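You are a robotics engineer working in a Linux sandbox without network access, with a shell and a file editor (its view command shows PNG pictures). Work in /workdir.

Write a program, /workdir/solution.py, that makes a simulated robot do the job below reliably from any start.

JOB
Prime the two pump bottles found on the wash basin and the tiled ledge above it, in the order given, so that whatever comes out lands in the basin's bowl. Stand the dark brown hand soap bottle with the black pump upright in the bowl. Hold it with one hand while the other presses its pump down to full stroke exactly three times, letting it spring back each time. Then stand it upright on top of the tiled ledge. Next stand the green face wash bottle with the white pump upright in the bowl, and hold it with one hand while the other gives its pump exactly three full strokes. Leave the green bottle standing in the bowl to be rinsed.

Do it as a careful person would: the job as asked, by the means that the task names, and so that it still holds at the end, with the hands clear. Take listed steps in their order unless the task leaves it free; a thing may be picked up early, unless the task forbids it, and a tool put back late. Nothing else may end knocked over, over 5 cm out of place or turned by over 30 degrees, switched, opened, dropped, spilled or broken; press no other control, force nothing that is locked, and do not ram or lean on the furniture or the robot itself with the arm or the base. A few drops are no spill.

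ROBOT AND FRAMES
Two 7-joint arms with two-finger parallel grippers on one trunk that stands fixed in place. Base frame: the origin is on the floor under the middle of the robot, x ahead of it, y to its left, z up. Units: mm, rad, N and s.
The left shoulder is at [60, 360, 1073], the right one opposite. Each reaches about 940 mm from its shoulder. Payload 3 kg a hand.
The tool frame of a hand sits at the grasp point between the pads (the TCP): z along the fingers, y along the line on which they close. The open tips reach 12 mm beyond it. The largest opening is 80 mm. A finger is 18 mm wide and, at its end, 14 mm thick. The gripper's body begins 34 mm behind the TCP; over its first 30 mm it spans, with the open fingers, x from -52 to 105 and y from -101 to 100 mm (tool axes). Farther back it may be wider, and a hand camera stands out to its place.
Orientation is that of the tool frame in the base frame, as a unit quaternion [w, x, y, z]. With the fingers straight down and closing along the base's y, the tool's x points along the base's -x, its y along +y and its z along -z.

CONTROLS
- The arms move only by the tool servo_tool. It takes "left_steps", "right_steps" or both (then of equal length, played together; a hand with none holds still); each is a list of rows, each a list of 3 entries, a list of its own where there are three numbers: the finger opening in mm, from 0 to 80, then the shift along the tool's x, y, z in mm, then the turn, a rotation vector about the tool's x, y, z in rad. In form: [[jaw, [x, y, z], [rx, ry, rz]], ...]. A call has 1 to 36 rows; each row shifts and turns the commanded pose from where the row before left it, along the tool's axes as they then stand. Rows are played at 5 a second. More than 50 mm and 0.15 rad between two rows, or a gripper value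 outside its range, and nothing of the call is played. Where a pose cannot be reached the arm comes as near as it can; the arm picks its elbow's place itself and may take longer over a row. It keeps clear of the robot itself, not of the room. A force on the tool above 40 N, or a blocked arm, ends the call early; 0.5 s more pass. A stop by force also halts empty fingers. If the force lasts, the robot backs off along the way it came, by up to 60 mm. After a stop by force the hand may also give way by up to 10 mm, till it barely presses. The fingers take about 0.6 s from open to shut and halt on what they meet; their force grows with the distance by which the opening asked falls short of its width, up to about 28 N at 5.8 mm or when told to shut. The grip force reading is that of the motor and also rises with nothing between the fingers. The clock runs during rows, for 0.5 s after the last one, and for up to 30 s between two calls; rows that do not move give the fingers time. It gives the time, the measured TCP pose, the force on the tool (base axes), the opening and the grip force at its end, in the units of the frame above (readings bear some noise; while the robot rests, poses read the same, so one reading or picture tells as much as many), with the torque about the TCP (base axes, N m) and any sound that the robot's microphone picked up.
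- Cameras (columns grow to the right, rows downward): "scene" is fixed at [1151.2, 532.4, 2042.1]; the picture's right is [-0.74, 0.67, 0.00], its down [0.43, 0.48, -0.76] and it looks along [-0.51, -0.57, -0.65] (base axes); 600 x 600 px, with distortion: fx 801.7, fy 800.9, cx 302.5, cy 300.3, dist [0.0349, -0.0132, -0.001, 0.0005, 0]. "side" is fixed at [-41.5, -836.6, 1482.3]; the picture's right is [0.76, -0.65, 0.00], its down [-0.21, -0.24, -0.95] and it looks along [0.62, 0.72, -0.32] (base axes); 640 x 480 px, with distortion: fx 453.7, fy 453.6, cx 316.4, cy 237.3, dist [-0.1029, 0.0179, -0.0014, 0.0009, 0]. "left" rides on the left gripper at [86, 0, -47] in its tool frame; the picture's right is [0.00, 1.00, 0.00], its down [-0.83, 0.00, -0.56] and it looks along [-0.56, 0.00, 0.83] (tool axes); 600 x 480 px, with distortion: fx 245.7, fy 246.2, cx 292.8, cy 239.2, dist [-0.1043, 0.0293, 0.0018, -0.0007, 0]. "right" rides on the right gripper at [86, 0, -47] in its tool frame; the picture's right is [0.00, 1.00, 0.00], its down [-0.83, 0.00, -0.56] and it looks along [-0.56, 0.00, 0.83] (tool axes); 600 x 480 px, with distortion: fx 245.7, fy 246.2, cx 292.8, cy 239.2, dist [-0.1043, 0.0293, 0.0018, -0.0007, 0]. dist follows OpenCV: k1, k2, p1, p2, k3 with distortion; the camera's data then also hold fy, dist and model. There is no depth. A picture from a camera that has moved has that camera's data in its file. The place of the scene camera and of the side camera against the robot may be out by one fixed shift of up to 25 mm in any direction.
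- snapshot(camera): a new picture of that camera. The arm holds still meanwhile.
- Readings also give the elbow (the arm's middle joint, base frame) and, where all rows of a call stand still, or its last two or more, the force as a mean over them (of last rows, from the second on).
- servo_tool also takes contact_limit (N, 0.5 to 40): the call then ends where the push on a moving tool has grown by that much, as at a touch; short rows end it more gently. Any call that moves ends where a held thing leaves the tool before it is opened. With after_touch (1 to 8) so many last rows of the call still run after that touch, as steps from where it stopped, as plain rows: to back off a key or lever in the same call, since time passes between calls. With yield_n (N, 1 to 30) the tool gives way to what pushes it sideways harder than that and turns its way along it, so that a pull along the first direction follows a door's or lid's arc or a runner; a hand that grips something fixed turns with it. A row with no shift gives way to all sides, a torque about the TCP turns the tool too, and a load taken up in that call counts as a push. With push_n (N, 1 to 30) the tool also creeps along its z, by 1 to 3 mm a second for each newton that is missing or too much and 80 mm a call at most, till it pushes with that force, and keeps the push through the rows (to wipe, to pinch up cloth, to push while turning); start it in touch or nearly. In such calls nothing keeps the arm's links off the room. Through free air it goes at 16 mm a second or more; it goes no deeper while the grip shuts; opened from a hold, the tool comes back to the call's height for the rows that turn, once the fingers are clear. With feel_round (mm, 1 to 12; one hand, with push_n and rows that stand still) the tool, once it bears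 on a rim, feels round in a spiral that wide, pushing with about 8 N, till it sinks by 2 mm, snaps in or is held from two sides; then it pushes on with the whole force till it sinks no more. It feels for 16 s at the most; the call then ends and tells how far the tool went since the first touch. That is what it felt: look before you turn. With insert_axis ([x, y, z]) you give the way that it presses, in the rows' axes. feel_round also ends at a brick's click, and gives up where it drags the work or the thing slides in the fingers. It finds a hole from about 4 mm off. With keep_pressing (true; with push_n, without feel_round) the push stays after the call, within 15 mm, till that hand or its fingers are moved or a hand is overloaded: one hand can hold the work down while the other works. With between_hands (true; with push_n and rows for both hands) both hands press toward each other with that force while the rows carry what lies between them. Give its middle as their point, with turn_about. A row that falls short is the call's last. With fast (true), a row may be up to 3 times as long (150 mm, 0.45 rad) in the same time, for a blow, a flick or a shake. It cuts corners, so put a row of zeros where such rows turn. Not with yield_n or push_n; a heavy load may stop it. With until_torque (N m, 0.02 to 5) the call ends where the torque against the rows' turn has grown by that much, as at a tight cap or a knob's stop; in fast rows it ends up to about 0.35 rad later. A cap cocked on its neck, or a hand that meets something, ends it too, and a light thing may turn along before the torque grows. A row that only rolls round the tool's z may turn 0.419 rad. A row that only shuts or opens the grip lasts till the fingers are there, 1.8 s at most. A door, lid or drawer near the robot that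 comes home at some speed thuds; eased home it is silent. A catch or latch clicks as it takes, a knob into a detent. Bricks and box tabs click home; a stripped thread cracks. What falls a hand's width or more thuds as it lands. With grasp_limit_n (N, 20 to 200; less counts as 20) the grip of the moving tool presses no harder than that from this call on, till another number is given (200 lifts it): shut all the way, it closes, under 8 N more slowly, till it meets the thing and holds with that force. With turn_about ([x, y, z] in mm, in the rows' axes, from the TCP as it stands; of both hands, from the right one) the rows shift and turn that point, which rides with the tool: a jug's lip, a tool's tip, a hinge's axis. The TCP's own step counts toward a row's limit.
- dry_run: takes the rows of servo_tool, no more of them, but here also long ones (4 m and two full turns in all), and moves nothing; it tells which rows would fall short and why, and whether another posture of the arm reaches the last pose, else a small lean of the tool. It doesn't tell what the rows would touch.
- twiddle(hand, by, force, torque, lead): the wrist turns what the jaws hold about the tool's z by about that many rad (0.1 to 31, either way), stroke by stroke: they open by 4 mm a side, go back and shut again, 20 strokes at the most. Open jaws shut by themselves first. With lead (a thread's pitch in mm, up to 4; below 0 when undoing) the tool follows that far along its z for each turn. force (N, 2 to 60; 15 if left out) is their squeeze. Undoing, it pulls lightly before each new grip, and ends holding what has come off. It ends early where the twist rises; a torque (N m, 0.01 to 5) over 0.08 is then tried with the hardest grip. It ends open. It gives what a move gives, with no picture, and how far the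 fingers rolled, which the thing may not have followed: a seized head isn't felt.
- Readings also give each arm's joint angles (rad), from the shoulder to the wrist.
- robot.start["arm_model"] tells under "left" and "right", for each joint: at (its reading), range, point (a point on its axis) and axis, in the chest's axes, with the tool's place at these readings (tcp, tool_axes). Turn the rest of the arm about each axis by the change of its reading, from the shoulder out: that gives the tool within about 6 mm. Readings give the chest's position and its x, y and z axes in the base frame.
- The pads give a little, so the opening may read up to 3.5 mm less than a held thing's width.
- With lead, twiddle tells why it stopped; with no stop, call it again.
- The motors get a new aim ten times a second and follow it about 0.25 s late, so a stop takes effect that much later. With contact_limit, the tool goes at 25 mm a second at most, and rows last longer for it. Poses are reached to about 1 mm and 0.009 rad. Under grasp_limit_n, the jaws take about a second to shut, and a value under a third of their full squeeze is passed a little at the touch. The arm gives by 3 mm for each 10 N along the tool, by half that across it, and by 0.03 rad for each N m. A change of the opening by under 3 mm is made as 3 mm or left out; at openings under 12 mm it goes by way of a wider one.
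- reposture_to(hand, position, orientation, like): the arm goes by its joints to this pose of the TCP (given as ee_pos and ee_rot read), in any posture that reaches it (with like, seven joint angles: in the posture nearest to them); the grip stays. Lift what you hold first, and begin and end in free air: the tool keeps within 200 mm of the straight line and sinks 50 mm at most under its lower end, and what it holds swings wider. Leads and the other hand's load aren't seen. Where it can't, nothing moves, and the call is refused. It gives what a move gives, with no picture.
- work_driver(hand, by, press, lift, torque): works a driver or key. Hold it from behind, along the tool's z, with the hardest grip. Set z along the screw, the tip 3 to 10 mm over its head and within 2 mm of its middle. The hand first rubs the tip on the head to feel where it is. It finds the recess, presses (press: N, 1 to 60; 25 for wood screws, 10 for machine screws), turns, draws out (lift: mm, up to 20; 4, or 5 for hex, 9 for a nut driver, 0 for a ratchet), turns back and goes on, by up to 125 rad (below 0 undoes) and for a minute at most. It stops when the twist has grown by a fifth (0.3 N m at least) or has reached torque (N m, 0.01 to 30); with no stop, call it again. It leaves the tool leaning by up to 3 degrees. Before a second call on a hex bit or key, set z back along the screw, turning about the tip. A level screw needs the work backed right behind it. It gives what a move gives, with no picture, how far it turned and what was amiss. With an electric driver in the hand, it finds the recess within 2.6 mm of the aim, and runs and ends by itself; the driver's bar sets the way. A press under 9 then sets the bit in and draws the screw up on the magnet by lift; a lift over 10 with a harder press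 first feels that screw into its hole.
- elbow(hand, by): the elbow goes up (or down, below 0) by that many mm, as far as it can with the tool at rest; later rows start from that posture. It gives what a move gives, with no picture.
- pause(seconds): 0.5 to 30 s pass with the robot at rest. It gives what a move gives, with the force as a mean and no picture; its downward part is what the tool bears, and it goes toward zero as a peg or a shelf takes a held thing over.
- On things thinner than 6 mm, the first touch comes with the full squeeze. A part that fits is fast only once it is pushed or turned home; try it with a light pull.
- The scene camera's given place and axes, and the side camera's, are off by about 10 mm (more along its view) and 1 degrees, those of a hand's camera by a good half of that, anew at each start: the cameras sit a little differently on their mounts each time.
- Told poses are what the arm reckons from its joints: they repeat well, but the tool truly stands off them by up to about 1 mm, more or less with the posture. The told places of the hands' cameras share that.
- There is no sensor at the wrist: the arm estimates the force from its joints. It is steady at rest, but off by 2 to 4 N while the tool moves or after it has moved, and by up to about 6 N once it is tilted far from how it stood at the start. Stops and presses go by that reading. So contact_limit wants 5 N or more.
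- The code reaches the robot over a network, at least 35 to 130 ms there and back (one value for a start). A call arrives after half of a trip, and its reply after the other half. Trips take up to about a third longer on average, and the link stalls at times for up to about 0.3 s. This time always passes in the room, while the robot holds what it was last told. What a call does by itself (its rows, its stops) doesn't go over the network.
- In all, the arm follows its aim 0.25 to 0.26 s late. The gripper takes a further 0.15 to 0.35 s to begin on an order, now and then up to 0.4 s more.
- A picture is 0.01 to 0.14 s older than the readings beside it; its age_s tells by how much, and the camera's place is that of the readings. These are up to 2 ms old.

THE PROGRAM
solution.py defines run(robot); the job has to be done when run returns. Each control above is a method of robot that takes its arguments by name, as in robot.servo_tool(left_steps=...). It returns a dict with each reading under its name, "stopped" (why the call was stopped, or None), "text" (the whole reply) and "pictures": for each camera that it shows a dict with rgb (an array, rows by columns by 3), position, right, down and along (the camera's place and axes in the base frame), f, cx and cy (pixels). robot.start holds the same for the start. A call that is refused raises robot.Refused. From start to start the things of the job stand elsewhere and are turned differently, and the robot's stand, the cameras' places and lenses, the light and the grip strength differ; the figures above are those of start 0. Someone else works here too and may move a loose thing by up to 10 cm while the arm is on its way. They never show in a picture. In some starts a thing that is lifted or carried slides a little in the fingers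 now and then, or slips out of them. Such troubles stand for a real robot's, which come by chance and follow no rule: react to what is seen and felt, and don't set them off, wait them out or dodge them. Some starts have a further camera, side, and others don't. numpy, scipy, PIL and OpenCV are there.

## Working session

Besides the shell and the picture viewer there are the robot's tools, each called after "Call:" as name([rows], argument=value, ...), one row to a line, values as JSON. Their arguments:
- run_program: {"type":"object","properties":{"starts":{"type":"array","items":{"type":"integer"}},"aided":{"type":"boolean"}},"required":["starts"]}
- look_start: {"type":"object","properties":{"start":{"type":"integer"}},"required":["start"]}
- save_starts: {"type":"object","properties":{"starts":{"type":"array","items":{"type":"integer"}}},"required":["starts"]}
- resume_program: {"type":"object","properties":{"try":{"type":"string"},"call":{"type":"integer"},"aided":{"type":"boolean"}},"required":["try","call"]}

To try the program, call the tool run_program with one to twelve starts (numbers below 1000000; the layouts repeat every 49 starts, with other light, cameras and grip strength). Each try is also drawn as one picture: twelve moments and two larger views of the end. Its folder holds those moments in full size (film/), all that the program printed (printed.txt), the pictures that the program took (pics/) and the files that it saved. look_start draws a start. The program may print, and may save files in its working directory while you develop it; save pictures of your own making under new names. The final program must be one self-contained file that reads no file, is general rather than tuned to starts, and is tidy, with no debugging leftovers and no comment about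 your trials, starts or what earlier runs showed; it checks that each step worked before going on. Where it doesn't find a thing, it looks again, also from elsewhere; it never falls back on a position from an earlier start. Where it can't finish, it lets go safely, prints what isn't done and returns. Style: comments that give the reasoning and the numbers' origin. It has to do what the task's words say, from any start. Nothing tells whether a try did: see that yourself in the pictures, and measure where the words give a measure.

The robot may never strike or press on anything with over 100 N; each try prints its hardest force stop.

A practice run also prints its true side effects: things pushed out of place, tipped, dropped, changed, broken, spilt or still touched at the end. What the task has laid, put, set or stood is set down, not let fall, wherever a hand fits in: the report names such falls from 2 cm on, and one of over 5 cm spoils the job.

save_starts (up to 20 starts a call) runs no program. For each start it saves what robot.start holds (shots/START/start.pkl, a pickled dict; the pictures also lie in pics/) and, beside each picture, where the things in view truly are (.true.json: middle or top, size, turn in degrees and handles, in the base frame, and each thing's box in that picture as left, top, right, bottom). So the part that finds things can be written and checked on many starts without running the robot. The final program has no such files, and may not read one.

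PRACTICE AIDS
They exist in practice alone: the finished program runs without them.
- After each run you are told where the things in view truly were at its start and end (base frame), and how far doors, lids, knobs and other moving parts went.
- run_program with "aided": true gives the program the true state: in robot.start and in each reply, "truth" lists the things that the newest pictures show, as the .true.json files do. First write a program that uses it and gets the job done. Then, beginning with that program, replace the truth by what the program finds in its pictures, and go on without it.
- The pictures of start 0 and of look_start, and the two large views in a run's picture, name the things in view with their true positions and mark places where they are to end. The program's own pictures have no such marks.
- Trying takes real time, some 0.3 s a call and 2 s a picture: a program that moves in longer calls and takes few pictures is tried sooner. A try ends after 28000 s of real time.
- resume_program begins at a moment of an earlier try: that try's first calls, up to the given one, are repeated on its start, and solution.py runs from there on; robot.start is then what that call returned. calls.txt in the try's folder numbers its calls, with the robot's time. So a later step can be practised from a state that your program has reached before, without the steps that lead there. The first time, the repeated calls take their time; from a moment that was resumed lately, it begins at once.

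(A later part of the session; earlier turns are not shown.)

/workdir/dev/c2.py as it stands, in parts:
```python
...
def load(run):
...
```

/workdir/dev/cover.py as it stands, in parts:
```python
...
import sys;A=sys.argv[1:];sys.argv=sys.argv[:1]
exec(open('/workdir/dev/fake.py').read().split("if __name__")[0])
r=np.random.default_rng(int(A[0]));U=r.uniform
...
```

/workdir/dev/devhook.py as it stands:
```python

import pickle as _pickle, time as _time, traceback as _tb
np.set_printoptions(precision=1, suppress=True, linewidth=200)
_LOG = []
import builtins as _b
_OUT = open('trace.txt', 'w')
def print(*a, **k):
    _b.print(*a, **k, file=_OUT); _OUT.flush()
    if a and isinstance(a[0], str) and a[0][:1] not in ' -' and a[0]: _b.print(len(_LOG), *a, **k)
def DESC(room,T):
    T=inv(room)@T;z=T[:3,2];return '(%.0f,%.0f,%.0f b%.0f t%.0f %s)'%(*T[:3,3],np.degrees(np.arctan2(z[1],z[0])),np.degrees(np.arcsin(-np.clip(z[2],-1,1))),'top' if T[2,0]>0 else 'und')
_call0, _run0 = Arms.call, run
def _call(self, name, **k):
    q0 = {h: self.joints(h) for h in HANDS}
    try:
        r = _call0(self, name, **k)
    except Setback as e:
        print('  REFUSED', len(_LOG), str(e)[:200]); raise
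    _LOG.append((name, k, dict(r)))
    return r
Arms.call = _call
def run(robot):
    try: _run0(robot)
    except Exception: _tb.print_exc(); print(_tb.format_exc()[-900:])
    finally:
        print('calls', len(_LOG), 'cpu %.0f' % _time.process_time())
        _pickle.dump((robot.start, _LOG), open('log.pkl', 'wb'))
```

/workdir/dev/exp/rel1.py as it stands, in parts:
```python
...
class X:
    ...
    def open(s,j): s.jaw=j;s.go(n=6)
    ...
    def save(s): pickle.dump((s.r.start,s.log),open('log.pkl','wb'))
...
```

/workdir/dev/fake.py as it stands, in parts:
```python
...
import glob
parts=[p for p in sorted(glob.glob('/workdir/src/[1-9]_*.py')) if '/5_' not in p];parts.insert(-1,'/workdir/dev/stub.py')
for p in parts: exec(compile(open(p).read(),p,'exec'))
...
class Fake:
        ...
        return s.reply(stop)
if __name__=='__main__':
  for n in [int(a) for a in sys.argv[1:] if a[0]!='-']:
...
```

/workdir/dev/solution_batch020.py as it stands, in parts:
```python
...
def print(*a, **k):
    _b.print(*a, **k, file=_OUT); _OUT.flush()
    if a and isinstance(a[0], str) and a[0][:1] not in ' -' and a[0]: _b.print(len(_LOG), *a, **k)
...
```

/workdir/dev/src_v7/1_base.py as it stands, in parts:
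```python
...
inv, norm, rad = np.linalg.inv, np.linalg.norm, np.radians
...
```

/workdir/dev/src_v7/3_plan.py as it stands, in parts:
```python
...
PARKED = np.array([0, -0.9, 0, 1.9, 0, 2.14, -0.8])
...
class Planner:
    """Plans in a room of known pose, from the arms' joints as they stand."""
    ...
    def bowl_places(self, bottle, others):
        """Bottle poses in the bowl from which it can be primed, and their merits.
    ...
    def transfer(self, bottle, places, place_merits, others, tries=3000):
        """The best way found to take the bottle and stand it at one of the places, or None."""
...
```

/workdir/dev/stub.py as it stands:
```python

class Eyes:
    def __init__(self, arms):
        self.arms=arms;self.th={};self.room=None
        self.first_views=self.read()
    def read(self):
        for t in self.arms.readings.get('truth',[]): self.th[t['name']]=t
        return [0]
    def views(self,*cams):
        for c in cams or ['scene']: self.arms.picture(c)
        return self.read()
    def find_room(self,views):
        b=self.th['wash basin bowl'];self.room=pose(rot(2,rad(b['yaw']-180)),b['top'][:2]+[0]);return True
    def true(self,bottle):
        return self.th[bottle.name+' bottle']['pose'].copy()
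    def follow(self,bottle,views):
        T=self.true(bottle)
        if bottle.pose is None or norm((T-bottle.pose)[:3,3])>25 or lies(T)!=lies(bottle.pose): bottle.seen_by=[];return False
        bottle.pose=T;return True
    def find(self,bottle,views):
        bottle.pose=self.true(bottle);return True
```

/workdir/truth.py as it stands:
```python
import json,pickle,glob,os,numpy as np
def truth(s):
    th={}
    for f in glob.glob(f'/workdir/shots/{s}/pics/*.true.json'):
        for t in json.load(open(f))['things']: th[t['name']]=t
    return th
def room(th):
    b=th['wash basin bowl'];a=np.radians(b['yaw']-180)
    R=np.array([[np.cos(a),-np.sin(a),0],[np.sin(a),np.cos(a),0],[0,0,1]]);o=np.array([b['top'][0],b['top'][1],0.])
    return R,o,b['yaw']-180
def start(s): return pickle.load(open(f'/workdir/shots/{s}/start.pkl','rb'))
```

```bash
cd /workdir; cmp solution.py dev/final_v7.py && echo same; for s in $(seq 300 311); do echo $s pauses $(grep -c pause runs/052_start$s/calls.txt); done; ls runs/052_start306 runs/052_start306/film; for s in 306 311 308; do echo $s; ls runs/052_start$s/pics | grep png | sed 's/.png//' | awk -F_ '{printf "%d%s ", $1, substr($2,1,2)}'; echo; done
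```

```text
same
300 pauses 6
301 pauses 6
302 pauses 6
303 pauses 6
304 pauses 6
305 pauses 6
306 pauses 6
307 pauses 6
308 pauses 6
309 pauses 6
310 pauses 6
311 pauses 6
runs/052_start306:
calls.txt
film
film.png
pics
printed.txt
solution.py

runs/052_start306/film:
00_0s.png
01_32s.png
02_68s.png
03_103s.png
04_131s.png
05_163s.png
06_200s.png
07_242s.png
08_306s.png
09_386s.png
10_445s.png
11_514s.png
306
0le 0ri 0sc 0si 9le 10ri 11sc 12si 13le 15ri 16sc 17si 22ri 23sc 24si 26ri 28ri 42ri 49le 50ri 51sc 52si 57ri 58sc 59si 61ri 63ri 106le 107ri 108sc 109si 114le 115sc 116si 118le 120le 132le 137le 138ri 139sc 140si 145ri 146sc 147si 149ri 151ri 167le 168ri 169sc 170si 175le 176sc 177si 179le 181le 191le 192ri 193sc 194si 199le 200sc 201si 203le 205le 218le 223le 224ri 225sc 226si 230ri 231sc 232si 234ri 236ri 270le 271ri 272sc 273si 
311
0le 0ri 0sc 0si 10le 11ri 12sc 13si 14le 16ri 17sc 18si 23ri 24sc 25si 27ri 29ri 43ri 50le 51ri 52sc 53si 59ri 60sc 61si 63ri 65ri 104le 105ri 106sc 107si 112ri 113sc 114si 116ri 118ri 130ri 136le 137ri 138sc 139si 144le 145sc 146si 148le 150le 159le 160ri 161sc 162si 167le 168sc 169si 171le 173le 184le 190le 191ri 192sc 193si 197le 198sc 199si 201le 203le 239le 240ri 241sc 242si 
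308
0le 0ri 0sc 0si 10le 11ri 12sc 13si 14le 16ri 17sc 18si 24le 25sc 26si 28le 30le 44le 50le 51ri 52sc 53si 58le 59sc 60si 62le 64le 107le 108ri 109sc 110si 115ri 116sc 117si 119ri 121ri 139le 140ri 141sc 142si 147ri 148sc 149si 151ri 153ri 168ri 173le 174ri 175sc 176si 181ri 182sc 183si 185ri 187ri 198ri 204le 205ri 206sc 207si 211ri 212sc 213si 215ri 217ri 254le 255ri 256sc 257si 
```

View /workdir/runs/052_start306/film.png

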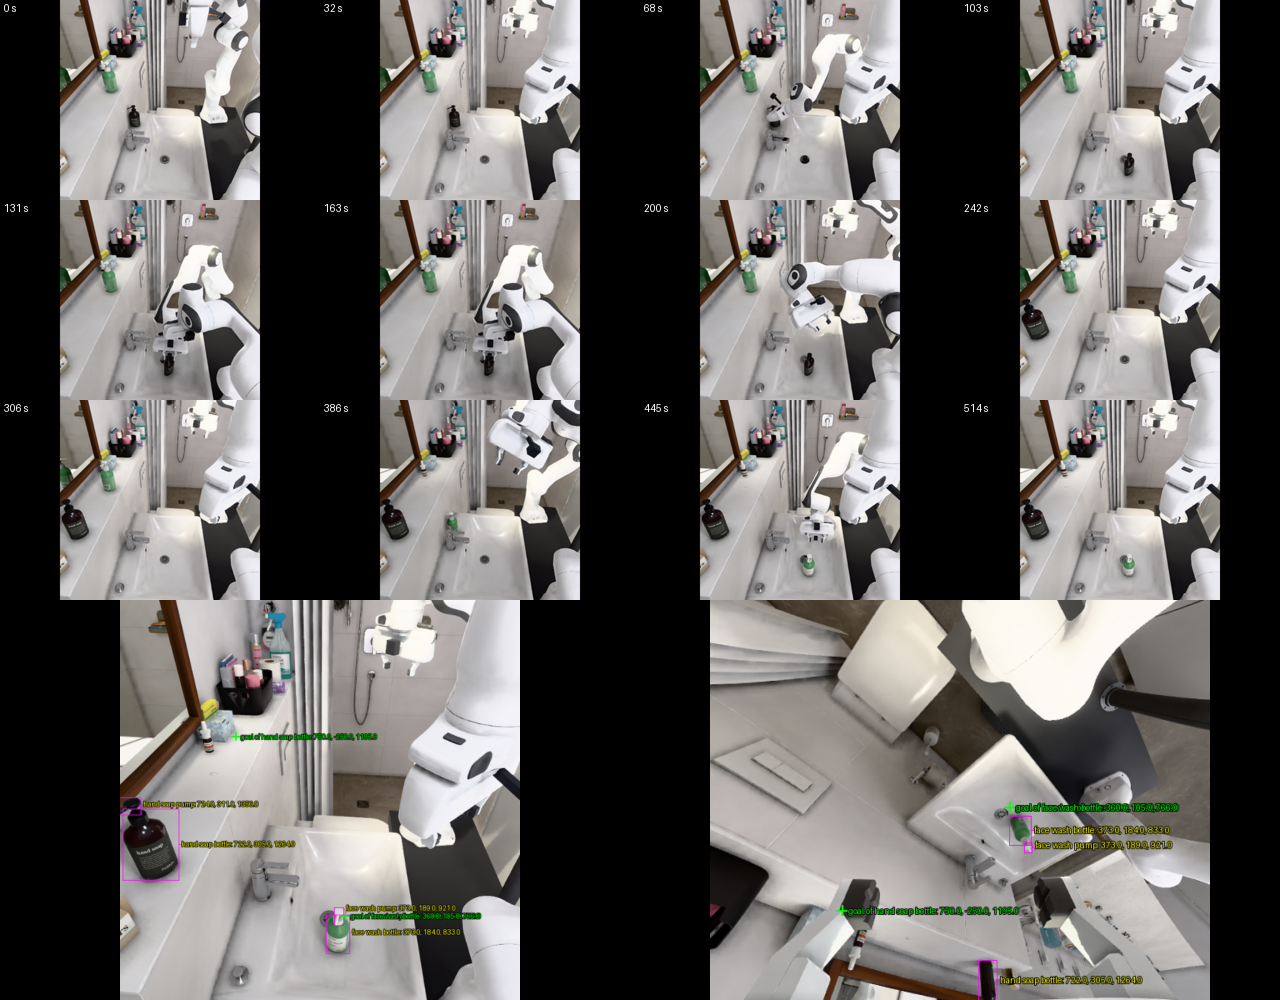

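```bash
cd /workdir && python3 - <<'EOF'
from PIL import Image, ImageDraw
items=[('306',n) for n in ('139_scene','169_scene','193_scene','225_scene')]+[('311',n) for n in ('138_scene','161_scene','192_scene','241_scene')]+[('308',n) for n in ('109_scene','141_scene','175_scene','256_scene')]
W=Image.new('RGB',(4*360,3*360))
for i,(s,n) in enumerate(items):
    im=Image.open(f'runs/052_start{s}/pics/{n}.png').convert('RGB').resize((360,360));ImageDraw.Draw(im).text((4,4),s+' '+n,fill=(255,0,0));W.paste(im,(i%4*360,i//4*360))
W.save('view/b52.png')
EOF
sed -n 148,162p runs/052_start311/calls.txt | tr '\n' ';'; echo; sed -n 125,140p runs/052_start311/calls.txt | tr '\n' ';'
```

```text
148 332.4 s servo_tool;149 334.1 s servo_tool;150 339.4 s servo_tool;151 344.6 s servo_tool;152 347.9 s servo_tool;153 352.1 s servo_tool;154 354.3 s servo_tool;155 356.4 s servo_tool;156 356.5 s snapshot;157 358.5 s servo_tool;158 361.1 s servo_tool;159 362.7 s servo_tool;160 364.9 s servo_tool;161 364.9 s snapshot;162 365.0 s snapshot;
125 279.9 s snapshot;126 281.4 s servo_tool;127 283.6 s servo_tool;128 285.6 s servo_tool;129 287.5 s servo_tool;130 290.8 s servo_tool;131 292.9 s servo_tool;132 295.1 s servo_tool;133 295.1 s snapshot;134 295.2 s snapshot;135 295.3 s snapshot;136 295.4 s snapshot;137 319.1 s servo_tool;138 321.1 s servo_tool;139 324.2 s servo_tool;140 324.3 s snapshot;
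```

View /workdir/view/b52.png

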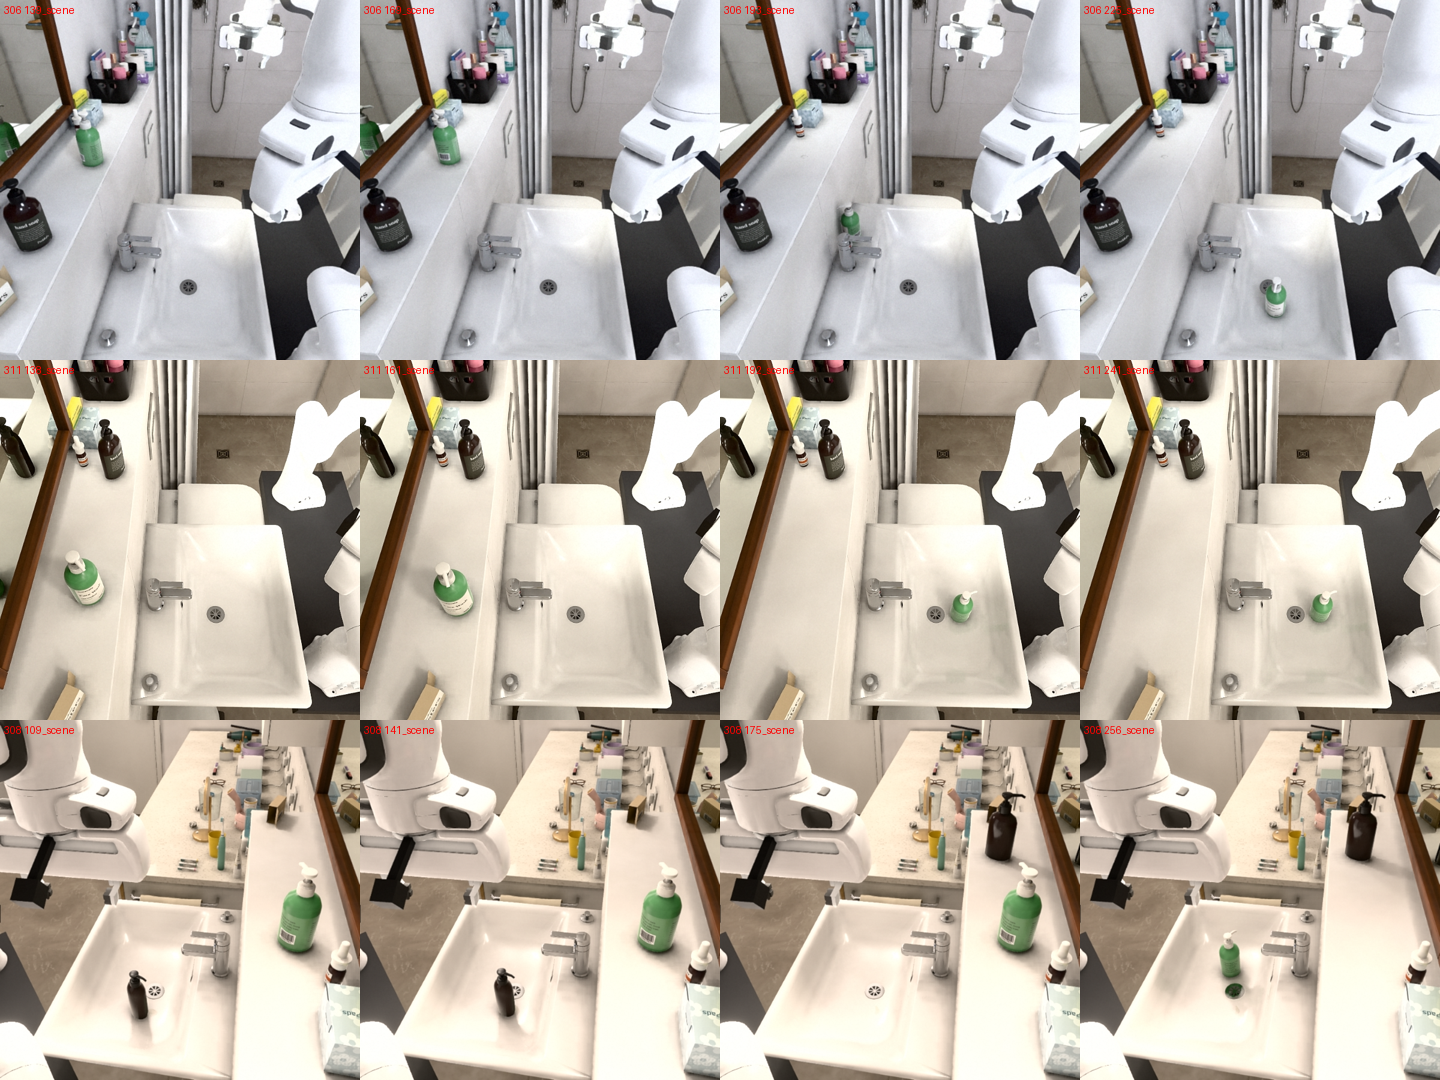

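```bash
cd /workdir && python3 - <<'EOF'
import json,numpy as np
def tool(f):
    d=json.load(open(f));r,dn,al=(np.array(d[k]) for k in('right','down','along'))
    z=-0.56*dn+0.83*al;z/=np.linalg.norm(z);return np.degrees(np.arctan2(z[1],z[0])),np.degrees(np.arcsin(-z[2]))
for s,p,nz in (('306','151_right',-80),('306','181_left',-80),('311','150_left',134),('311','173_left',134)):
    b,t=tool(f'runs/052_start{s}/pics/{p}.json');print(s,p,'bearing %.0f tilt %.0f nozzle off %.0f'%(b,t,abs((nz-b+180)%360-180)))
EOF
cat > dev/gripstat.py <<'EOF'
"""which grips the planner picks: python3 dev/gripstat.py starts"""
import sys,io,contextlib
args=[int(a) for a in sys.argv[2:]];old=sys.argv[1]=='old';sys.argv=sys.argv[:1]
src=open('/workdir/dev/fake.py').read().split("if __name__")[0]
if old: src=src.replace('/workdir/src/','/workdir/dev/src_v6/')
exec(src)
for n in args:
    f=Fake(n);plan=Planner(f.room,lambda h:PARKED,np.random.default_rng(n));soap,wash=f.B;out=[]
    for b,o in((soap,[wash]),(wash,[])):
        tr=plan.transfer(b,*plan.bowl_places(b,o),o)
        if tr is None: out.append('none');continue
        z=tr.tool[:3,2];out.append('%s %3.0f/%2.0f'%('body' if tr.width>35 else 'coll',abs(np.degrees(np.arctan2(z[1],z[0]))),np.degrees(np.arcsin(-z[2]))))
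    print(n,*out,flush=True)
EOF
(OMP_NUM_THREADS=1 python3 dev/gripstat.py old $(seq 0 48) > /tmp/g0.txt 2>&1 &); OMP_NUM_THREADS=1 timeout 560 python3 dev/gripstat.py new $(seq 0 48) > /tmp/g1.txt 2>&1; paste /tmp/g0.txt /tmp/g1.txt
```

```text
306 151_right bearing 0 tilt 40 nozzle off 80
306 181_left bearing 25 tilt 30 nozzle off 105
311 150_left bearing 55 tilt 20 nozzle off 79
311 173_left bearing 30 tilt 20 nozzle off 104
0 coll  70/40 coll  80/40	0 coll  70/40 coll  80/40
1 coll  60/40 coll  20/20	1 coll  60/40 coll  20/20
2 coll  10/40 coll  60/30	2 coll  10/40 coll  60/30
3 coll 120/20 coll  90/30	3 coll 100/30 coll  90/30
4 coll 130/10 coll  60/20	4 coll 130/10 coll  60/20
5 none coll  60/40	5 none coll  60/40
6 coll  80/40 body 170/30	6 coll  90/30 body 170/30
7 coll  80/50 coll   0/20	7 coll  80/50 coll   0/20
8 coll  80/40 coll 110/20	8 coll  80/40 coll 120/20
9 coll 110/20 coll  60/20	9 coll 100/30 coll  60/20
10 coll  60/20 coll  90/30	10 coll  60/20 coll  90/30
11 coll 110/20 coll   0/20	11 coll 110/20 coll  60/40
12 coll  60/30 coll  60/20	12 coll  60/30 coll  80/40
13 coll 120/20 coll 100/30	13 coll 120/20 coll 100/30
```

```bash
cd /workdir && pkill -f gripstat.py; cmp solution.py dev/final_v7.py && echo "solution = final_v7"
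```

```text
solution = final_v7
```

Call:
run_program(starts=[312,315,318,321,324,327,330,333,335,337,340,348])

```text
start 312: the program ran to its end; ended at 406 s after 196 calls; force stops 1, the hardest at 40 N; side effects: none; picture: runs/053_start312/film.png
truly, at the start (base frame, mm): hand soap bottle middle [678.0, 260.0, 949.0], turned -102.0 degrees; wash basin bowl top [460.0, 305.0, 766.0], turned -180.0 degrees; hand soap pump middle [676.0, 266.0, 1041.0], slid to -0.0 (shut 0.0, open 11.0); tiled ledge top [850.0, -50.0, 1195.0], turned -180.0 degrees; face wash bottle middle [862.0, 372.0, 1261.0], turned 34.0 degrees; face wash pump middle [865.0, 368.0, 1349.0], slid to -0.0 (shut 0.0, open 11.0); body oil cap middle [828.0, -358.0, 1311.0], turned -120.0 degrees; body oil bottle middle [828.0, -358.0, 1248.0], turned -120.0 degrees; deodorant cap middle [832.0, -298.0, 1306.0], turned -120.0 degrees; hair paste cap middle [832.0, -415.0, 1270.0], turned -120.0 degrees; deodorant stick middle [832.0, -298.0, 1245.0], turned -120.0 degrees; face wipe pack middle [802.0, -513.0, 1209.0]; perfume cap middle [874.0, -378.0, 1341.0], turned -120.0 degrees; perfume bottle middle [874.0, -378.0, 1261.0], turned -120.0 degrees; black basket middle [874.0, -352.0, 1242.0], turned 180.0 degrees; serum bottle middle [872.0, -276.0, 1265.0], turned -120.0 degrees
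truly, at the end (base frame, mm): hand soap bottle middle [806.0, 6.0, 1264.0], turned -141.0 degrees; wash basin bowl top [460.0, 305.0, 766.0], turned -180.0 degrees; hand soap pump middle [808.0, 11.0, 1356.0], slid to -0.0 (shut 0.0, open 11.0); tiled ledge top [850.0, -50.0, 1195.0], turned -180.0 degrees; face wash bottle middle [429.0, 249.0, 833.0], turned -57.0 degrees; face wash pump middle [424.0, 246.0, 921.0], slid to -0.0 (shut 0.0, open 11.0)
truly, parts that move: hand soap pump slides from 0 (shut) to 11 (open) mm: -0 at the start, -0 to 11 on the way, -0 at the end; face wash pump slides from 0 (shut) to 11 (open) mm: -0 at the start, -0 to 11 on the way, -0 at the end; basin tap lever turns from 0 (shut) to 24 (open) degrees: -0 at the start, -0 to -0 on the way, -0 at the end; basin tap collar turns from -45 (shut) to 45 (open) degrees: 0 at the start, 0 to 0 on the way, 0 at the end; full flush key slides from 0 (shut) to 5 (open) mm: -0 at the start, -0 to -0 on the way, -0 at the end

start 315: the program ran to its end; ended at 401 s after 188 calls; force stops 0; side effects: none; picture: runs/053_start315/film.png
truly, at the start (base frame, mm): hand soap bottle middle [668.0, -169.0, 949.0], turned 106.0 degrees; wash basin bowl top [410.0, 55.0, 766.0], turned 180.0 degrees; hand soap pump middle [672.0, -174.0, 1041.0], slid to -0.0 (shut 0.0, open 11.0); tiled ledge top [800.0, -300.0, 1195.0], turned 180.0 degrees; face wash bottle middle [776.0, 1.0, 1261.0], turned -109.0 degrees; face wash pump middle [771.0, 2.0, 1349.0], slid to -0.0 (shut 0.0, open 11.0)
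truly, at the end (base frame, mm): hand soap bottle middle [771.0, 295.0, 1264.0], turned 142.0 degrees; wash basin bowl top [410.0, 55.0, 766.0], turned 180.0 degrees; hand soap pump middle [777.0, 294.0, 1356.0], slid to -0.0 (shut 0.0, open 11.0); tiled ledge top [800.0, -300.0, 1195.0], turned 180.0 degrees; face wash bottle middle [371.0, 56.0, 833.0], turned -54.0 degrees; face wash pump middle [366.0, 53.0, 921.0], slid to -0.0 (shut 0.0, open 11.0)
truly, parts that move: hand soap pump slides from 0 (shut) to 11 (open) mm: -0 at the start, -0 to 11 on the way, -0 at the end; face wash pump slides from 0 (shut) to 11 (open) mm: -0 at the start, -0 to 11 on the way, -0 at the end; dental wall cabinet right door turns from 0 (shut) to 100 (open) degrees: 0 at the start, 0 to 0 on the way, 0 at the end; basin tap lever turns from 0 (shut) to 24 (open) degrees: -0 at the start, -0 to -0 on the way, -0 at the end; basin tap collar turns from -45 (shut) to 45 (open) degrees: 0 at the start, 0 to 0 on the way, 0 at the end; full flush key slides from 0 (shut) to 5 (open) mm: -0 at the start, -0 to -0 on the way, -0 at the end

start 318: the program ran to its end; ended at 389 s after 187 calls; force stops 0; side effects: none; picture: runs/053_start318/film.png
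truly, at the start (base frame, mm): hand soap bottle middle [563.0, 13.0, 949.0], turned -87.0 degrees; wash basin bowl top [360.0, 205.0, 766.0], turned 180.0 degrees; hand soap pump middle [560.0, 18.0, 1041.0], slid to -0.0 (shut 0.0, open 11.0); tiled ledge top [750.0, -150.0, 1195.0], turned 180.0 degrees; face wash bottle middle [727.0, 57.0, 1261.0], turned 90.0 degrees; face wash pump middle [732.0, 57.0, 1349.0], slid to -0.0 (shut 0.0, open 11.0)
truly, at the end (base frame, mm): hand soap bottle middle [721.0, 405.0, 1264.0], turned -62.0 degrees; wash basin bowl top [360.0, 205.0, 766.0], turned 180.0 degrees; hand soap pump middle [716.0, 408.0, 1356.0], slid to -0.0 (shut 0.0, open 11.0); tiled ledge top [750.0, -150.0, 1195.0], turned 180.0 degrees; face wash bottle middle [371.0, 283.0, 833.0], turned 121.0 degrees; face wash pump middle [376.0, 286.0, 921.0], slid to -0.0 (shut 0.0, open 11.0)
truly, parts that move: hand soap pump slides from 0 (shut) to 11 (open) mm: -0 at the start, -0 to 11 on the way, -0 at the end; face wash pump slides from 0 (shut) to 11 (open) mm: -0 at the start, -0 to 11 on the way, -0 at the end; dental wall cabinet right door turns from 0 (shut) to 100 (open) degrees: 0 at the start, 0 to 0 on the way, 0 at the end; basin tap lever turns from 0 (shut) to 24 (open) degrees: -0 at the start, -0 to -0 on the way, -0 at the end; basin tap collar turns from -45 (shut) to 45 (open) degrees: 0 at the start, 0 to 0 on the way, 0 at the end; full flush key slides from 0 (shut) to 5 (open) mm: -0 at the start, -0 to -0 on the way, -0 at the end

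start 321: the program ran to its end; ended at 415 s after 191 calls; force stops 0; side effects: none; picture: runs/053_start321/film.png
truly, at the start (base frame, mm): hand soap bottle middle [644.0, -2.0, 949.0], turned -122.0 degrees; wash basin bowl top [410.0, 155.0, 766.0], turned 180.0 degrees; hand soap pump middle [644.0, 4.0, 1041.0], slid to -0.0 (shut 0.0, open 11.0); tiled ledge top [800.0, -200.0, 1195.0], turned 180.0 degrees; face wash bottle middle [776.0, 74.0, 1261.0], turned -46.0 degrees; face wash pump middle [772.0, 70.0, 1349.0], slid to -0.0 (shut 0.0, open 11.0)
truly, at the end (base frame, mm): hand soap bottle middle [752.0, -146.0, 1264.0], turned -132.0 degrees; wash basin bowl top [410.0, 155.0, 766.0], turned 180.0 degrees; hand soap pump middle [754.0, -140.0, 1356.0], slid to -0.0 (shut 0.0, open 11.0); tiled ledge top [800.0, -200.0, 1195.0], turned 180.0 degrees; face wash bottle middle [382.0, 211.0, 833.0], turned -131.0 degrees; face wash pump middle [378.0, 214.0, 921.0], slid to -0.0 (shut 0.0, open 11.0)
truly, parts that move: hand soap pump slides from 0 (shut) to 11 (open) mm: -0 at the start, -0 to 11 on the way, -0 at the end; face wash pump slides from 0 (shut) to 11 (open) mm: -0 at the start, -0 to 11 on the way, -0 at the end; dental wall cabinet right door turns from 0 (shut) to 100 (open) degrees: 0 at the start, 0 to 0 on the way, 0 at the end; basin tap lever turns from 0 (shut) to 24 (open) degrees: -0 at the start, -0 to -0 on the way, -0 at the end; basin tap collar turns from -45 (shut) to 45 (open) degrees: 0 at the start, 0 to 0 on the way, 0 at the end; full flush key slides from 0 (shut) to 5 (open) mm: -0 at the start, -0 to -0 on the way, -0 at the end; short flush key slides from 0 (shut) to 5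 (open) mm: -0 at the start, -0 to -0 on the way, -0 at the end

start 324: the program ran to its end; ended at 383 s after 195 calls; force stops 0; side effects: none; picture: runs/053_start324/film.png
truly, at the start (base frame, mm): hand soap bottle middle [611.0, -59.0, 949.0], turned -28.0 degrees; wash basin bowl top [360.0, 105.0, 766.0], turned -180.0 degrees; hand soap pump middle [605.0, -59.0, 1041.0], slid to -0.0 (shut 0.0, open 11.0); tiled ledge top [750.0, -250.0, 1195.0], turned -180.0 degrees; face wash bottle middle [750.0, -22.0, 1261.0], turned -113.0 degrees; face wash pump middle [745.0, -20.0, 1349.0], slid to -0.0 (shut 0.0, open 11.0)
truly, at the end (base frame, mm): hand soap bottle middle [720.0, 345.0, 1264.0], turned -64.0 degrees; wash basin bowl top [360.0, 105.0, 766.0], turned -180.0 degrees; hand soap pump middle [715.0, 349.0, 1356.0], slid to -0.0 (shut 0.0, open 11.0); tiled ledge top [750.0, -250.0, 1195.0], turned -180.0 degrees; face wash bottle middle [319.0, 107.0, 833.0], turned -33.0 degrees; face wash pump middle [316.0, 103.0, 921.0], slid to -0.0 (shut 0.0, open 11.0)
truly, parts that move: hand soap pump slides from 0 (shut) to 11 (open) mm: -0 at the start, -0 to 11 on the way, -0 at the end; face wash pump slides from 0 (shut) to 11 (open) mm: -0 at the start, -0 to 11 on the way, -0 at the end; dental wall cabinet right door turns from 0 (shut) to 100 (open) degrees: 0 at the start, 0 to 0 on the way, 0 at the end; basin tap lever turns from 0 (shut) to 24 (open) degrees: -0 at the start, -0 to -0 on the way, -0 at the end; basin tap collar turns from -45 (shut) to 45 (open) degrees: 0 at the start, 0 to 0 on the way, 0 at the end

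start 327: the program ran to its end; ended at 398 s after 179 calls; force stops 0; side effects: none; picture: runs/053_start327/film.png
truly, at the start (base frame, mm): hand soap bottle middle [598.0, 52.0, 949.0], turned 178.0 degrees; wash basin bowl top [360.0, 205.0, 766.0], turned -180.0 degrees; hand soap pump middle [604.0, 55.0, 1041.0], slid to -0.0 (shut 0.0, open 11.0); tiled ledge top [750.0, -150.0, 1195.0], turned -180.0 degrees; face wash bottle middle [721.0, 276.0, 1261.0], turned -40.0 degrees; face wash pump middle [718.0, 272.0, 1349.0], slid to -0.0 (shut 0.0, open 11.0); deodorant cap middle [732.0, -398.0, 1306.0], turned -120.0 degrees; deodorant stick middle [732.0, -398.0, 1245.0], turned -120.0 degrees; body oil cap middle [728.0, -458.0, 1311.0], turned -120.0 degrees; body oil bottle middle [728.0, -458.0, 1248.0], turned -120.0 degrees; serum bottle middle [772.0, -376.0, 1265.0], turned -120.0 degrees; serum cap middle [772.0, -376.0, 1348.0], turned -120.0 degrees; hair paste cap middle [732.0, -515.0, 1270.0], turned -120.0 degrees; black basket middle [774.0, -452.0, 1242.0], turned 180.0 degrees; perfume cap middle [774.0, -478.0, 1341.0], turned -120.0 degrees; perfume bottle middle [774.0, -478.0, 1261.0], turned -120.0 degrees
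truly, at the end (base frame, mm): hand soap bottle middle [705.0, -71.0, 1264.0], turned -133.0 degrees; wash basin bowl top [360.0, 205.0, 766.0], turned -180.0 degrees; hand soap pump middle [707.0, -65.0, 1356.0], slid to -0.0 (shut 0.0, open 11.0); tiled ledge top [750.0, -150.0, 1195.0], turned -180.0 degrees; face wash bottle middle [330.0, 262.0, 833.0], turned -130.0 degrees; face wash pump middle [326.0, 266.0, 921.0], slid to -0.0 (shut 0.0, open 11.0)
truly, parts that move: hand soap pump slides from 0 (shut) to 11 (open) mm: -0 at the start, -0 to 11 on the way, -0 at the end; face wash pump slides from 0 (shut) to 11 (open) mm: -0 at the start, -0 to 11 on the way, -0 at the end; full flush key slides from 0 (shut) to 5 (open) mm: -0 at the start, -0 to -0 on the way, -0 at the end; basin tap lever turns from 0 (shut) to 24 (open) degrees: -0 at the start, -0 to -0 on the way, -0 at the end; basin tap collar turns from -45 (shut) to 45 (open) degrees: 0 at the start, 0 to 0 on the way, 0 at the end; short flush key slides from 0 (shut) to 5 (open) mm: -0 at the start, -0 to -0 on the way, -0 at the end; electric toothbrush power button slides from 0 (shut) to 3 (open) mm: -0 at the start, -0 to -0 on the way, -0 at the end

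start 330: the program ran to its end; ended at 401 s after 196 calls; force stops 0; side effects: none; picture: runs/053_start330/film.png
truly, at the start (base frame, mm): hand soap bottle middle [559.0, 39.0, 949.0], turned -72.0 degrees; wash basin bowl top [360.0, 255.0, 766.0], turned -180.0 degrees; hand soap pump middle [555.0, 43.0, 1041.0], slid to -0.0 (shut 0.0, open 11.0); tiled ledge top [750.0, -100.0, 1195.0], turned -180.0 degrees; face wash bottle middle [740.0, 225.0, 1261.0], turned 141.0 degrees; face wash pump middle [743.0, 229.0, 1349.0], slid to -0.0 (shut 0.0, open 11.0); deodorant cap middle [732.0, -348.0, 1306.0], turned -120.0 degrees; body oil cap middle [728.0, -408.0, 1311.0], turned -120.0 degrees; deodorant stick middle [732.0, -348.0, 1245.0], turned -120.0 degrees; body oil bottle middle [728.0, -408.0, 1248.0], turned -120.0 degrees; hair paste cap middle [732.0, -465.0, 1270.0], turned -120.0 degrees; serum bottle middle [772.0, -326.0, 1265.0], turned -120.0 degrees; serum cap middle [772.0, -326.0, 1348.0], turned -120.0 degrees; perfume cap middle [774.0, -428.0, 1341.0], turned -120.0 degrees; perfume bottle middle [774.0, -428.0, 1261.0], turned -120.0 degrees; black basket middle [774.0, -402.0, 1242.0], turned 180.0 degrees
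truly, at the end (base frame, mm): hand soap bottle middle [718.0, 497.0, 1264.0], turned -59.0 degrees; wash basin bowl top [360.0, 255.0, 766.0], turned -180.0 degrees; hand soap pump middle [712.0, 500.0, 1356.0], slid to -0.0 (shut 0.0, open 11.0); tiled ledge top [750.0, -100.0, 1195.0], turned -180.0 degrees; face wash bottle middle [321.0, 255.0, 833.0], turned -81.0 degrees; face wash pump middle [316.0, 254.0, 921.0], slid to -0.0 (shut 0.0, open 11.0)
truly, parts that move: hand soap pump slides from 0 (shut) to 11 (open) mm: -0 at the start, -0 to 11 on the way, -0 at the end; face wash pump slides from 0 (shut) to 11 (open) mm: -0 at the start, -0 to 11 on the way, -0 at the end; basin tap lever turns from 0 (shut) to 24 (open) degrees: -0 at the start, -0 to -0 on the way, -0 at the end; basin tap collar turns from -45 (shut) to 45 (open) degrees: 0 at the start, 0 to 0 on the way, 0 at the end; full flush key slides from 0 (shut) to 5 (open) mm: -0 at the start, -0 to -0 on the way, -0 at the end; dental wall cabinet right door turns from 0 (shut) to 100 (open) degrees: 0 at the start, 0 to 0 on the way, 0 at the end

start 333: the program ran to its end; ended at 379 s after 194 calls; force stops 0; side effects: none; picture: runs/053_start333/film.png
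truly, at the start (base frame, mm): hand soap bottle middle [622.0, 78.0, 949.0], turned 71.0 degrees; wash basin bowl top [410.0, 205.0, 766.0], turned -180.0 degrees; hand soap pump middle [623.0, 72.0, 1041.0], slid to -0.0 (shut 0.0, open 11.0); tiled ledge top [800.0, -150.0, 1195.0], turned -180.0 degrees; face wash bottle middle [770.0, 334.0, 1261.0], turned -28.0 degrees; face wash pump middle [767.0, 329.0, 1349.0], slid to -0.0 (shut 0.0, open 11.0); deodorant cap middle [782.0, -398.0, 1306.0], turned -120.0 degrees; deodorant stick middle [782.0, -398.0, 1245.0], turned -120.0 degrees; body oil cap middle [778.0, -458.0, 1311.0], turned -120.0 degrees; body oil bottle middle [778.0, -458.0, 1248.0], turned -120.0 degrees; serum bottle middle [822.0, -376.0, 1265.0], turned -120.0 degrees; serum cap middle [822.0, -376.0, 1348.0], turned -120.0 degrees; hair paste cap middle [782.0, -515.0, 1270.0], turned -120.0 degrees; black basket middle [824.0, -452.0, 1242.0], turned 180.0 degrees; perfume cap middle [824.0, -478.0, 1341.0], turned -120.0 degrees; perfume bottle middle [824.0, -478.0, 1261.0], turned -120.0 degrees
truly, at the end (base frame, mm): hand soap bottle middle [757.0, -37.0, 1264.0], turned 71.0 degrees; wash basin bowl top [410.0, 205.0, 766.0], turned -180.0 degrees; hand soap pump middle [758.0, -43.0, 1356.0], slid to -0.0 (shut 0.0, open 11.0); tiled ledge top [800.0, -150.0, 1195.0], turned -180.0 degrees; face wash bottle middle [383.0, 257.0, 833.0], turned -134.0 degrees; face wash pump middle [379.0, 260.0, 921.0], slid to -0.0 (shut 0.0, open 11.0)
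truly, parts that move: hand soap pump slides from 0 (shut) to 11 (open) mm: -0 at the start, -0 to 11 on the way, -0 at the end; face wash pump slides from 0 (shut) to 11 (open) mm: -0 at the start, -0 to 11 on the way, -0 at the end; basin tap lever turns from 0 (shut) to 24 (open) degrees: -0 at the start, -0 to -0 on the way, -0 at the end; basin tap collar turns from -45 (shut) to 45 (open) degrees: 0 at the start, 0 to 0 on the way, 0 at the end; full flush key slides from 0 (shut) to 5 (open) mm: -0 at the start, -0 to -0 on the way, -0 at the end; short flush key slides from 0 (shut) to 5 (open) mm: -0 at the start, -0 to -0 on the way, -0 at the end

start 335: the program ran to its end; ended at 392 s after 187 calls; force stops 0; side effects: none; picture: runs/053_start335/film.png
truly, at the start (base frame, mm): hand soap bottle middle [589.0, -69.0, 949.0], turned -65.0 degrees; wash basin bowl top [360.0, 155.0, 766.0], turned 180.0 degrees; hand soap pump middle [584.0, -65.0, 1041.0], slid to -0.0 (shut 0.0, open 11.0); tiled ledge top [750.0, -200.0, 1195.0], turned 180.0 degrees; face wash bottle middle [712.0, 6.0, 1261.0], turned 98.0 degrees; face wash pump middle [717.0, 6.0, 1349.0], slid to -0.0 (shut 0.0, open 11.0)
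truly, at the end (base frame, mm): hand soap bottle middle [721.0, 357.0, 1264.0], turned -45.0 degrees; wash basin bowl top [360.0, 155.0, 766.0], turned 180.0 degrees; hand soap pump middle [715.0, 359.0, 1356.0], slid to -0.0 (shut 0.0, open 11.0); tiled ledge top [750.0, -200.0, 1195.0], turned 180.0 degrees; face wash bottle middle [333.0, 207.0, 833.0], turned 143.0 degrees; face wash pump middle [337.0, 212.0, 921.0], slid to -0.0 (shut 0.0, open 11.0)
truly, parts that move: hand soap pump slides from 0 (shut) to 11 (open) mm: -0 at the start, -0 to 11 on the way, -0 at the end; face wash pump slides from 0 (shut) to 11 (open) mm: -0 at the start, -0 to 11 on the way, -0 at the end; dental wall cabinet right door turns from 0 (shut) to 100 (open) degrees: 0 at the start, 0 to 0 on the way, 0 at the end; basin tap lever turns from 0 (shut) to 24 (open) degrees: -0 at the start, -0 to -0 on the way, -0 at the end; basin tap collar turns from -45 (shut) to 45 (open) degrees: 0 at the start, 0 to 0 on the way, 0 at the end; full flush key slides from 0 (shut) to 5 (open) mm: -0 at the start, -0 to -0 on the way, -0 at the end

start 337: the program ran to its end; ended at 415 s after 194 calls; force stops 0; side effects: none; picture: runs/053_start337/film.png
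truly, at the start (base frame, mm): hand soap bottle middle [414.0, -393.0, 949.0], turned 57.0 degrees; wash basin bowl top [435.0, -74.0, 766.0], turned 135.0 degrees; hand soap pump middle [414.0, -399.0, 1041.0], slid to -0.0 (shut 0.0, open 11.0); tiled ledge top [460.0, -601.0, 1195.0], turned 135.0 degrees; face wash bottle middle [697.0, -288.0, 1261.0], turned -6.0 degrees; face wash pump middle [696.0, -293.0, 1349.0], slid to -0.0 (shut 0.0, open 11.0)
truly, at the end (base frame, mm): hand soap bottle middle [465.0, -531.0, 1264.0], turned 48.0 degrees; wash basin bowl top [435.0, -74.0, 766.0], turned 135.0 degrees; hand soap pump middle [464.0, -537.0, 1356.0], slid to -0.0 (shut 0.0, open 11.0); tiled ledge top [460.0, -601.0, 1195.0], turned 135.0 degrees; face wash bottle middle [375.0, -94.0, 833.0], turned -49.0 degrees; face wash pump middle [371.0, -97.0, 921.0], slid to -0.0 (shut 0.0, open 11.0); nose spray cap middle [553.0, -573.0, 1277.0], turned -170.0 degrees; deodorant cap middle [272.0, -764.0, 1306.0], turned -165.0 degrees; hay fever tablet box middle [499.0, -664.0, 1283.0], turned -141.0 degrees; nose spray bottle middle [553.0, -573.0, 1229.0], turned -170.0 degrees; cotton pad box middle [484.0, -658.0, 1229.0], turned 133.0 degrees; serum cap middle [315.0, -776.0, 1348.0], turned -165.0 degrees; deodorant stick middle [272.0, -764.0, 1245.0], turned -165.0 degrees; serum bottle middle [315.0, -776.0, 1265.0], turned -165.0 degrees
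truly, parts that move: hand soap pump slides from 0 (shut) to 11 (open) mm: -0 at the start, -0 to 11 on the way, -0 at the end; face wash pump slides from 0 (shut) to 11 (open) mm: -0 at the start, -0 to 11 on the way, -0 at the end; basin tap lever turns from 0 (shut) to 24 (open) degrees: -0 at the start, -0 to -0 on the way, -0 at the end; basin tap collar turns from -45 (shut) to 45 (open) degrees: 0 at the start, 0 to 0 on the way, 0 at the end; full flush key slides from 0 (shut) to 5 (open) mm: -0 at the start, -0 to -0 on the way, -0 at the end

start 340: the program ran to its end; ended at 465 s after 221 calls; force stops 0; side effects: none; picture: runs/053_start340/film.png
truly, at the start (base frame, mm): hand soap bottle middle [599.0, 162.0, 949.0], turned 24.0 degrees; wash basin bowl top [360.0, 255.0, 766.0], turned -180.0 degrees; hand soap pump middle [595.0, 157.0, 1041.0], slid to -0.0 (shut 0.0, open 11.0); tiled ledge top [750.0, -100.0, 1195.0], turned -180.0 degrees; face wash bottle middle [754.0, 122.0, 1261.0], turned 139.0 degrees; face wash pump middle [758.0, 126.0, 1349.0], slid to -0.0 (shut 0.0, open 11.0); deodorant cap middle [732.0, -348.0, 1306.0], turned -120.0 degrees; body oil cap middle [728.0, -408.0, 1311.0], turned -120.0 degrees; deodorant stick middle [732.0, -348.0, 1245.0], turned -120.0 degrees; body oil bottle middle [728.0, -408.0, 1248.0], turned -120.0 degrees; hair paste cap middle [732.0, -465.0, 1270.0], turned -120.0 degrees; serum bottle middle [772.0, -326.0, 1265.0], turned -120.0 degrees; serum cap middle [772.0, -326.0, 1348.0], turned -120.0 degrees; perfume cap middle [774.0, -428.0, 1341.0], turned -120.0 degrees; perfume bottle middle [774.0, -428.0, 1261.0], turned -120.0 degrees; black basket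 middle [774.0, -402.0, 1242.0], turned 180.0 degrees
truly, at the end (base frame, mm): hand soap bottle middle [721.0, 437.0, 1264.0], turned 44.0 degrees; wash basin bowl top [360.0, 255.0, 766.0], turned -180.0 degrees; hand soap pump middle [719.0, 431.0, 1356.0], slid to -0.0 (shut 0.0, open 11.0); tiled ledge top [750.0, -100.0, 1195.0], turned -180.0 degrees; face wash bottle middle [324.0, 253.0, 833.0], turned -74.0 degrees; face wash pump middle [319.0, 252.0, 921.0], slid to -0.0 (shut 0.0, open 11.0)
truly, parts that move: hand soap pump slides from 0 (shut) to 11 (open) mm: -0 at the start, -0 to 11 on the way, -0 at the end; face wash pump slides from 0 (shut) to 11 (open) mm: -0 at the start, -0 to 11 on the way, -0 at the end; basin tap lever turns from 0 (shut) to 24 (open) degrees: -0 at the start, -0 to -0 on the way, -0 at the end; basin tap collar turns from -45 (shut) to 45 (open) degrees: 0 at the start, 0 to 0 on the way, 0 at the end; full flush key slides from 0 (shut) to 5 (open) mm: -0 at the start, -0 to -0 on the way, -0 at the end

start 348: the program ran to its end; ended at 481 s after 217 calls; force stops 0; side effects: none; picture: runs/053_start348/film.png
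truly, at the start (base frame, mm): hand soap bottle middle [427.0, -380.0, 949.0], turned -83.0 degrees; wash basin bowl top [400.0, -110.0, 766.0], turned 135.0 degrees; hand soap pump middle [423.0, -375.0, 1041.0], slid to -0.0 (shut 0.0, open 11.0); tiled ledge top [424.0, -636.0, 1195.0], turned 135.0 degrees; face wash bottle middle [470.0, -503.0, 1261.0], turned 16.0 degrees; face wash pump middle [471.0, -509.0, 1349.0], slid to -0.0 (shut 0.0, open 11.0)
truly, at the end (base frame, mm): hand soap bottle middle [727.0, -294.0, 1264.0], turned 177.0 degrees; wash basin bowl top [400.0, -110.0, 766.0], turned 135.0 degrees; hand soap pump middle [733.0, -291.0, 1356.0], slid to -0.0 (shut 0.0, open 11.0); tiled ledge top [424.0, -636.0, 1195.0], turned 135.0 degrees; face wash bottle middle [341.0, -127.0, 833.0], turned -47.0 degrees; face wash pump middle [337.0, -131.0, 921.0], slid to -0.0 (shut 0.0, open 11.0); nose spray cap middle [518.0, -608.0, 1277.0], turned -170.0 degrees; nose spray bottle middle [518.0, -608.0, 1229.0], turned -170.0 degrees; hay fever tablet box middle [463.0, -699.0, 1283.0], turned -141.0 degrees; cotton pad box middle [449.0, -694.0, 1229.0], turned 133.0 degrees
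truly, parts that move: hand soap pump slides from 0 (shut) to 11 (open) mm: -0 at the start, -0 to 11 on the way, -0 at the end; face wash pump slides from 0 (shut) to 11 (open) mm: -0 at the start, -0 to 11 on the way, -0 at the end; basin tap lever turns from 0 (shut) to 24 (open) degrees: -0 at the start, -0 to -0 on the way, -0 at the end; basin tap collar turns from -45 (shut) to 45 (open) degrees: 0 at the start, 0 to 0 on the way, 0 at the end
```

```bash
cd /workdir; cmp solution.py dev/final_v7.py && cmp solution.py runs/053_start348/solution.py && echo "solution = tested file"; for r in runs/053_*; do echo $r pauses $(grep -c pause $r/calls.txt) printed $(wc -c < $r/printed.txt); done; grep -n "open(\|DEV\|pickle\|truth" solution.py
python3 - <<'EOF'
from PIL import Image, ImageDraw
import glob
W=Image.new('RGB',(4*340,3*340))
for i,r in enumerate(sorted(glob.glob('runs/053_*'))):
    f=sorted(glob.glob(r+'/pics/*_scene.png'))[-1];im=Image.open(f).convert('RGB').resize((340,340));ImageDraw.Draw(im).text((4,4),r[-3:],fill=(255,0,0));W.paste(im,(i%4*340,i//4*340))
W.save('view/b53.png')
EOF
```

```text
solution = tested file
runs/053_start312 pauses 6 printed 0
runs/053_start315 pauses 6 printed 0
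runs/053_start318 pauses 6 printed 0
runs/053_start321 pauses 6 printed 0
runs/053_start324 pauses 6 printed 0
runs/053_start327 pauses 6 printed 0
runs/053_start330 pauses 6 printed 0
runs/053_start333 pauses 6 printed 0
runs/053_start335 pauses 6 printed 0
runs/053_start337 pauses 6 printed 0
runs/053_start340 pauses 6 printed 0
runs/053_start348 pauses 6 printed 0
```

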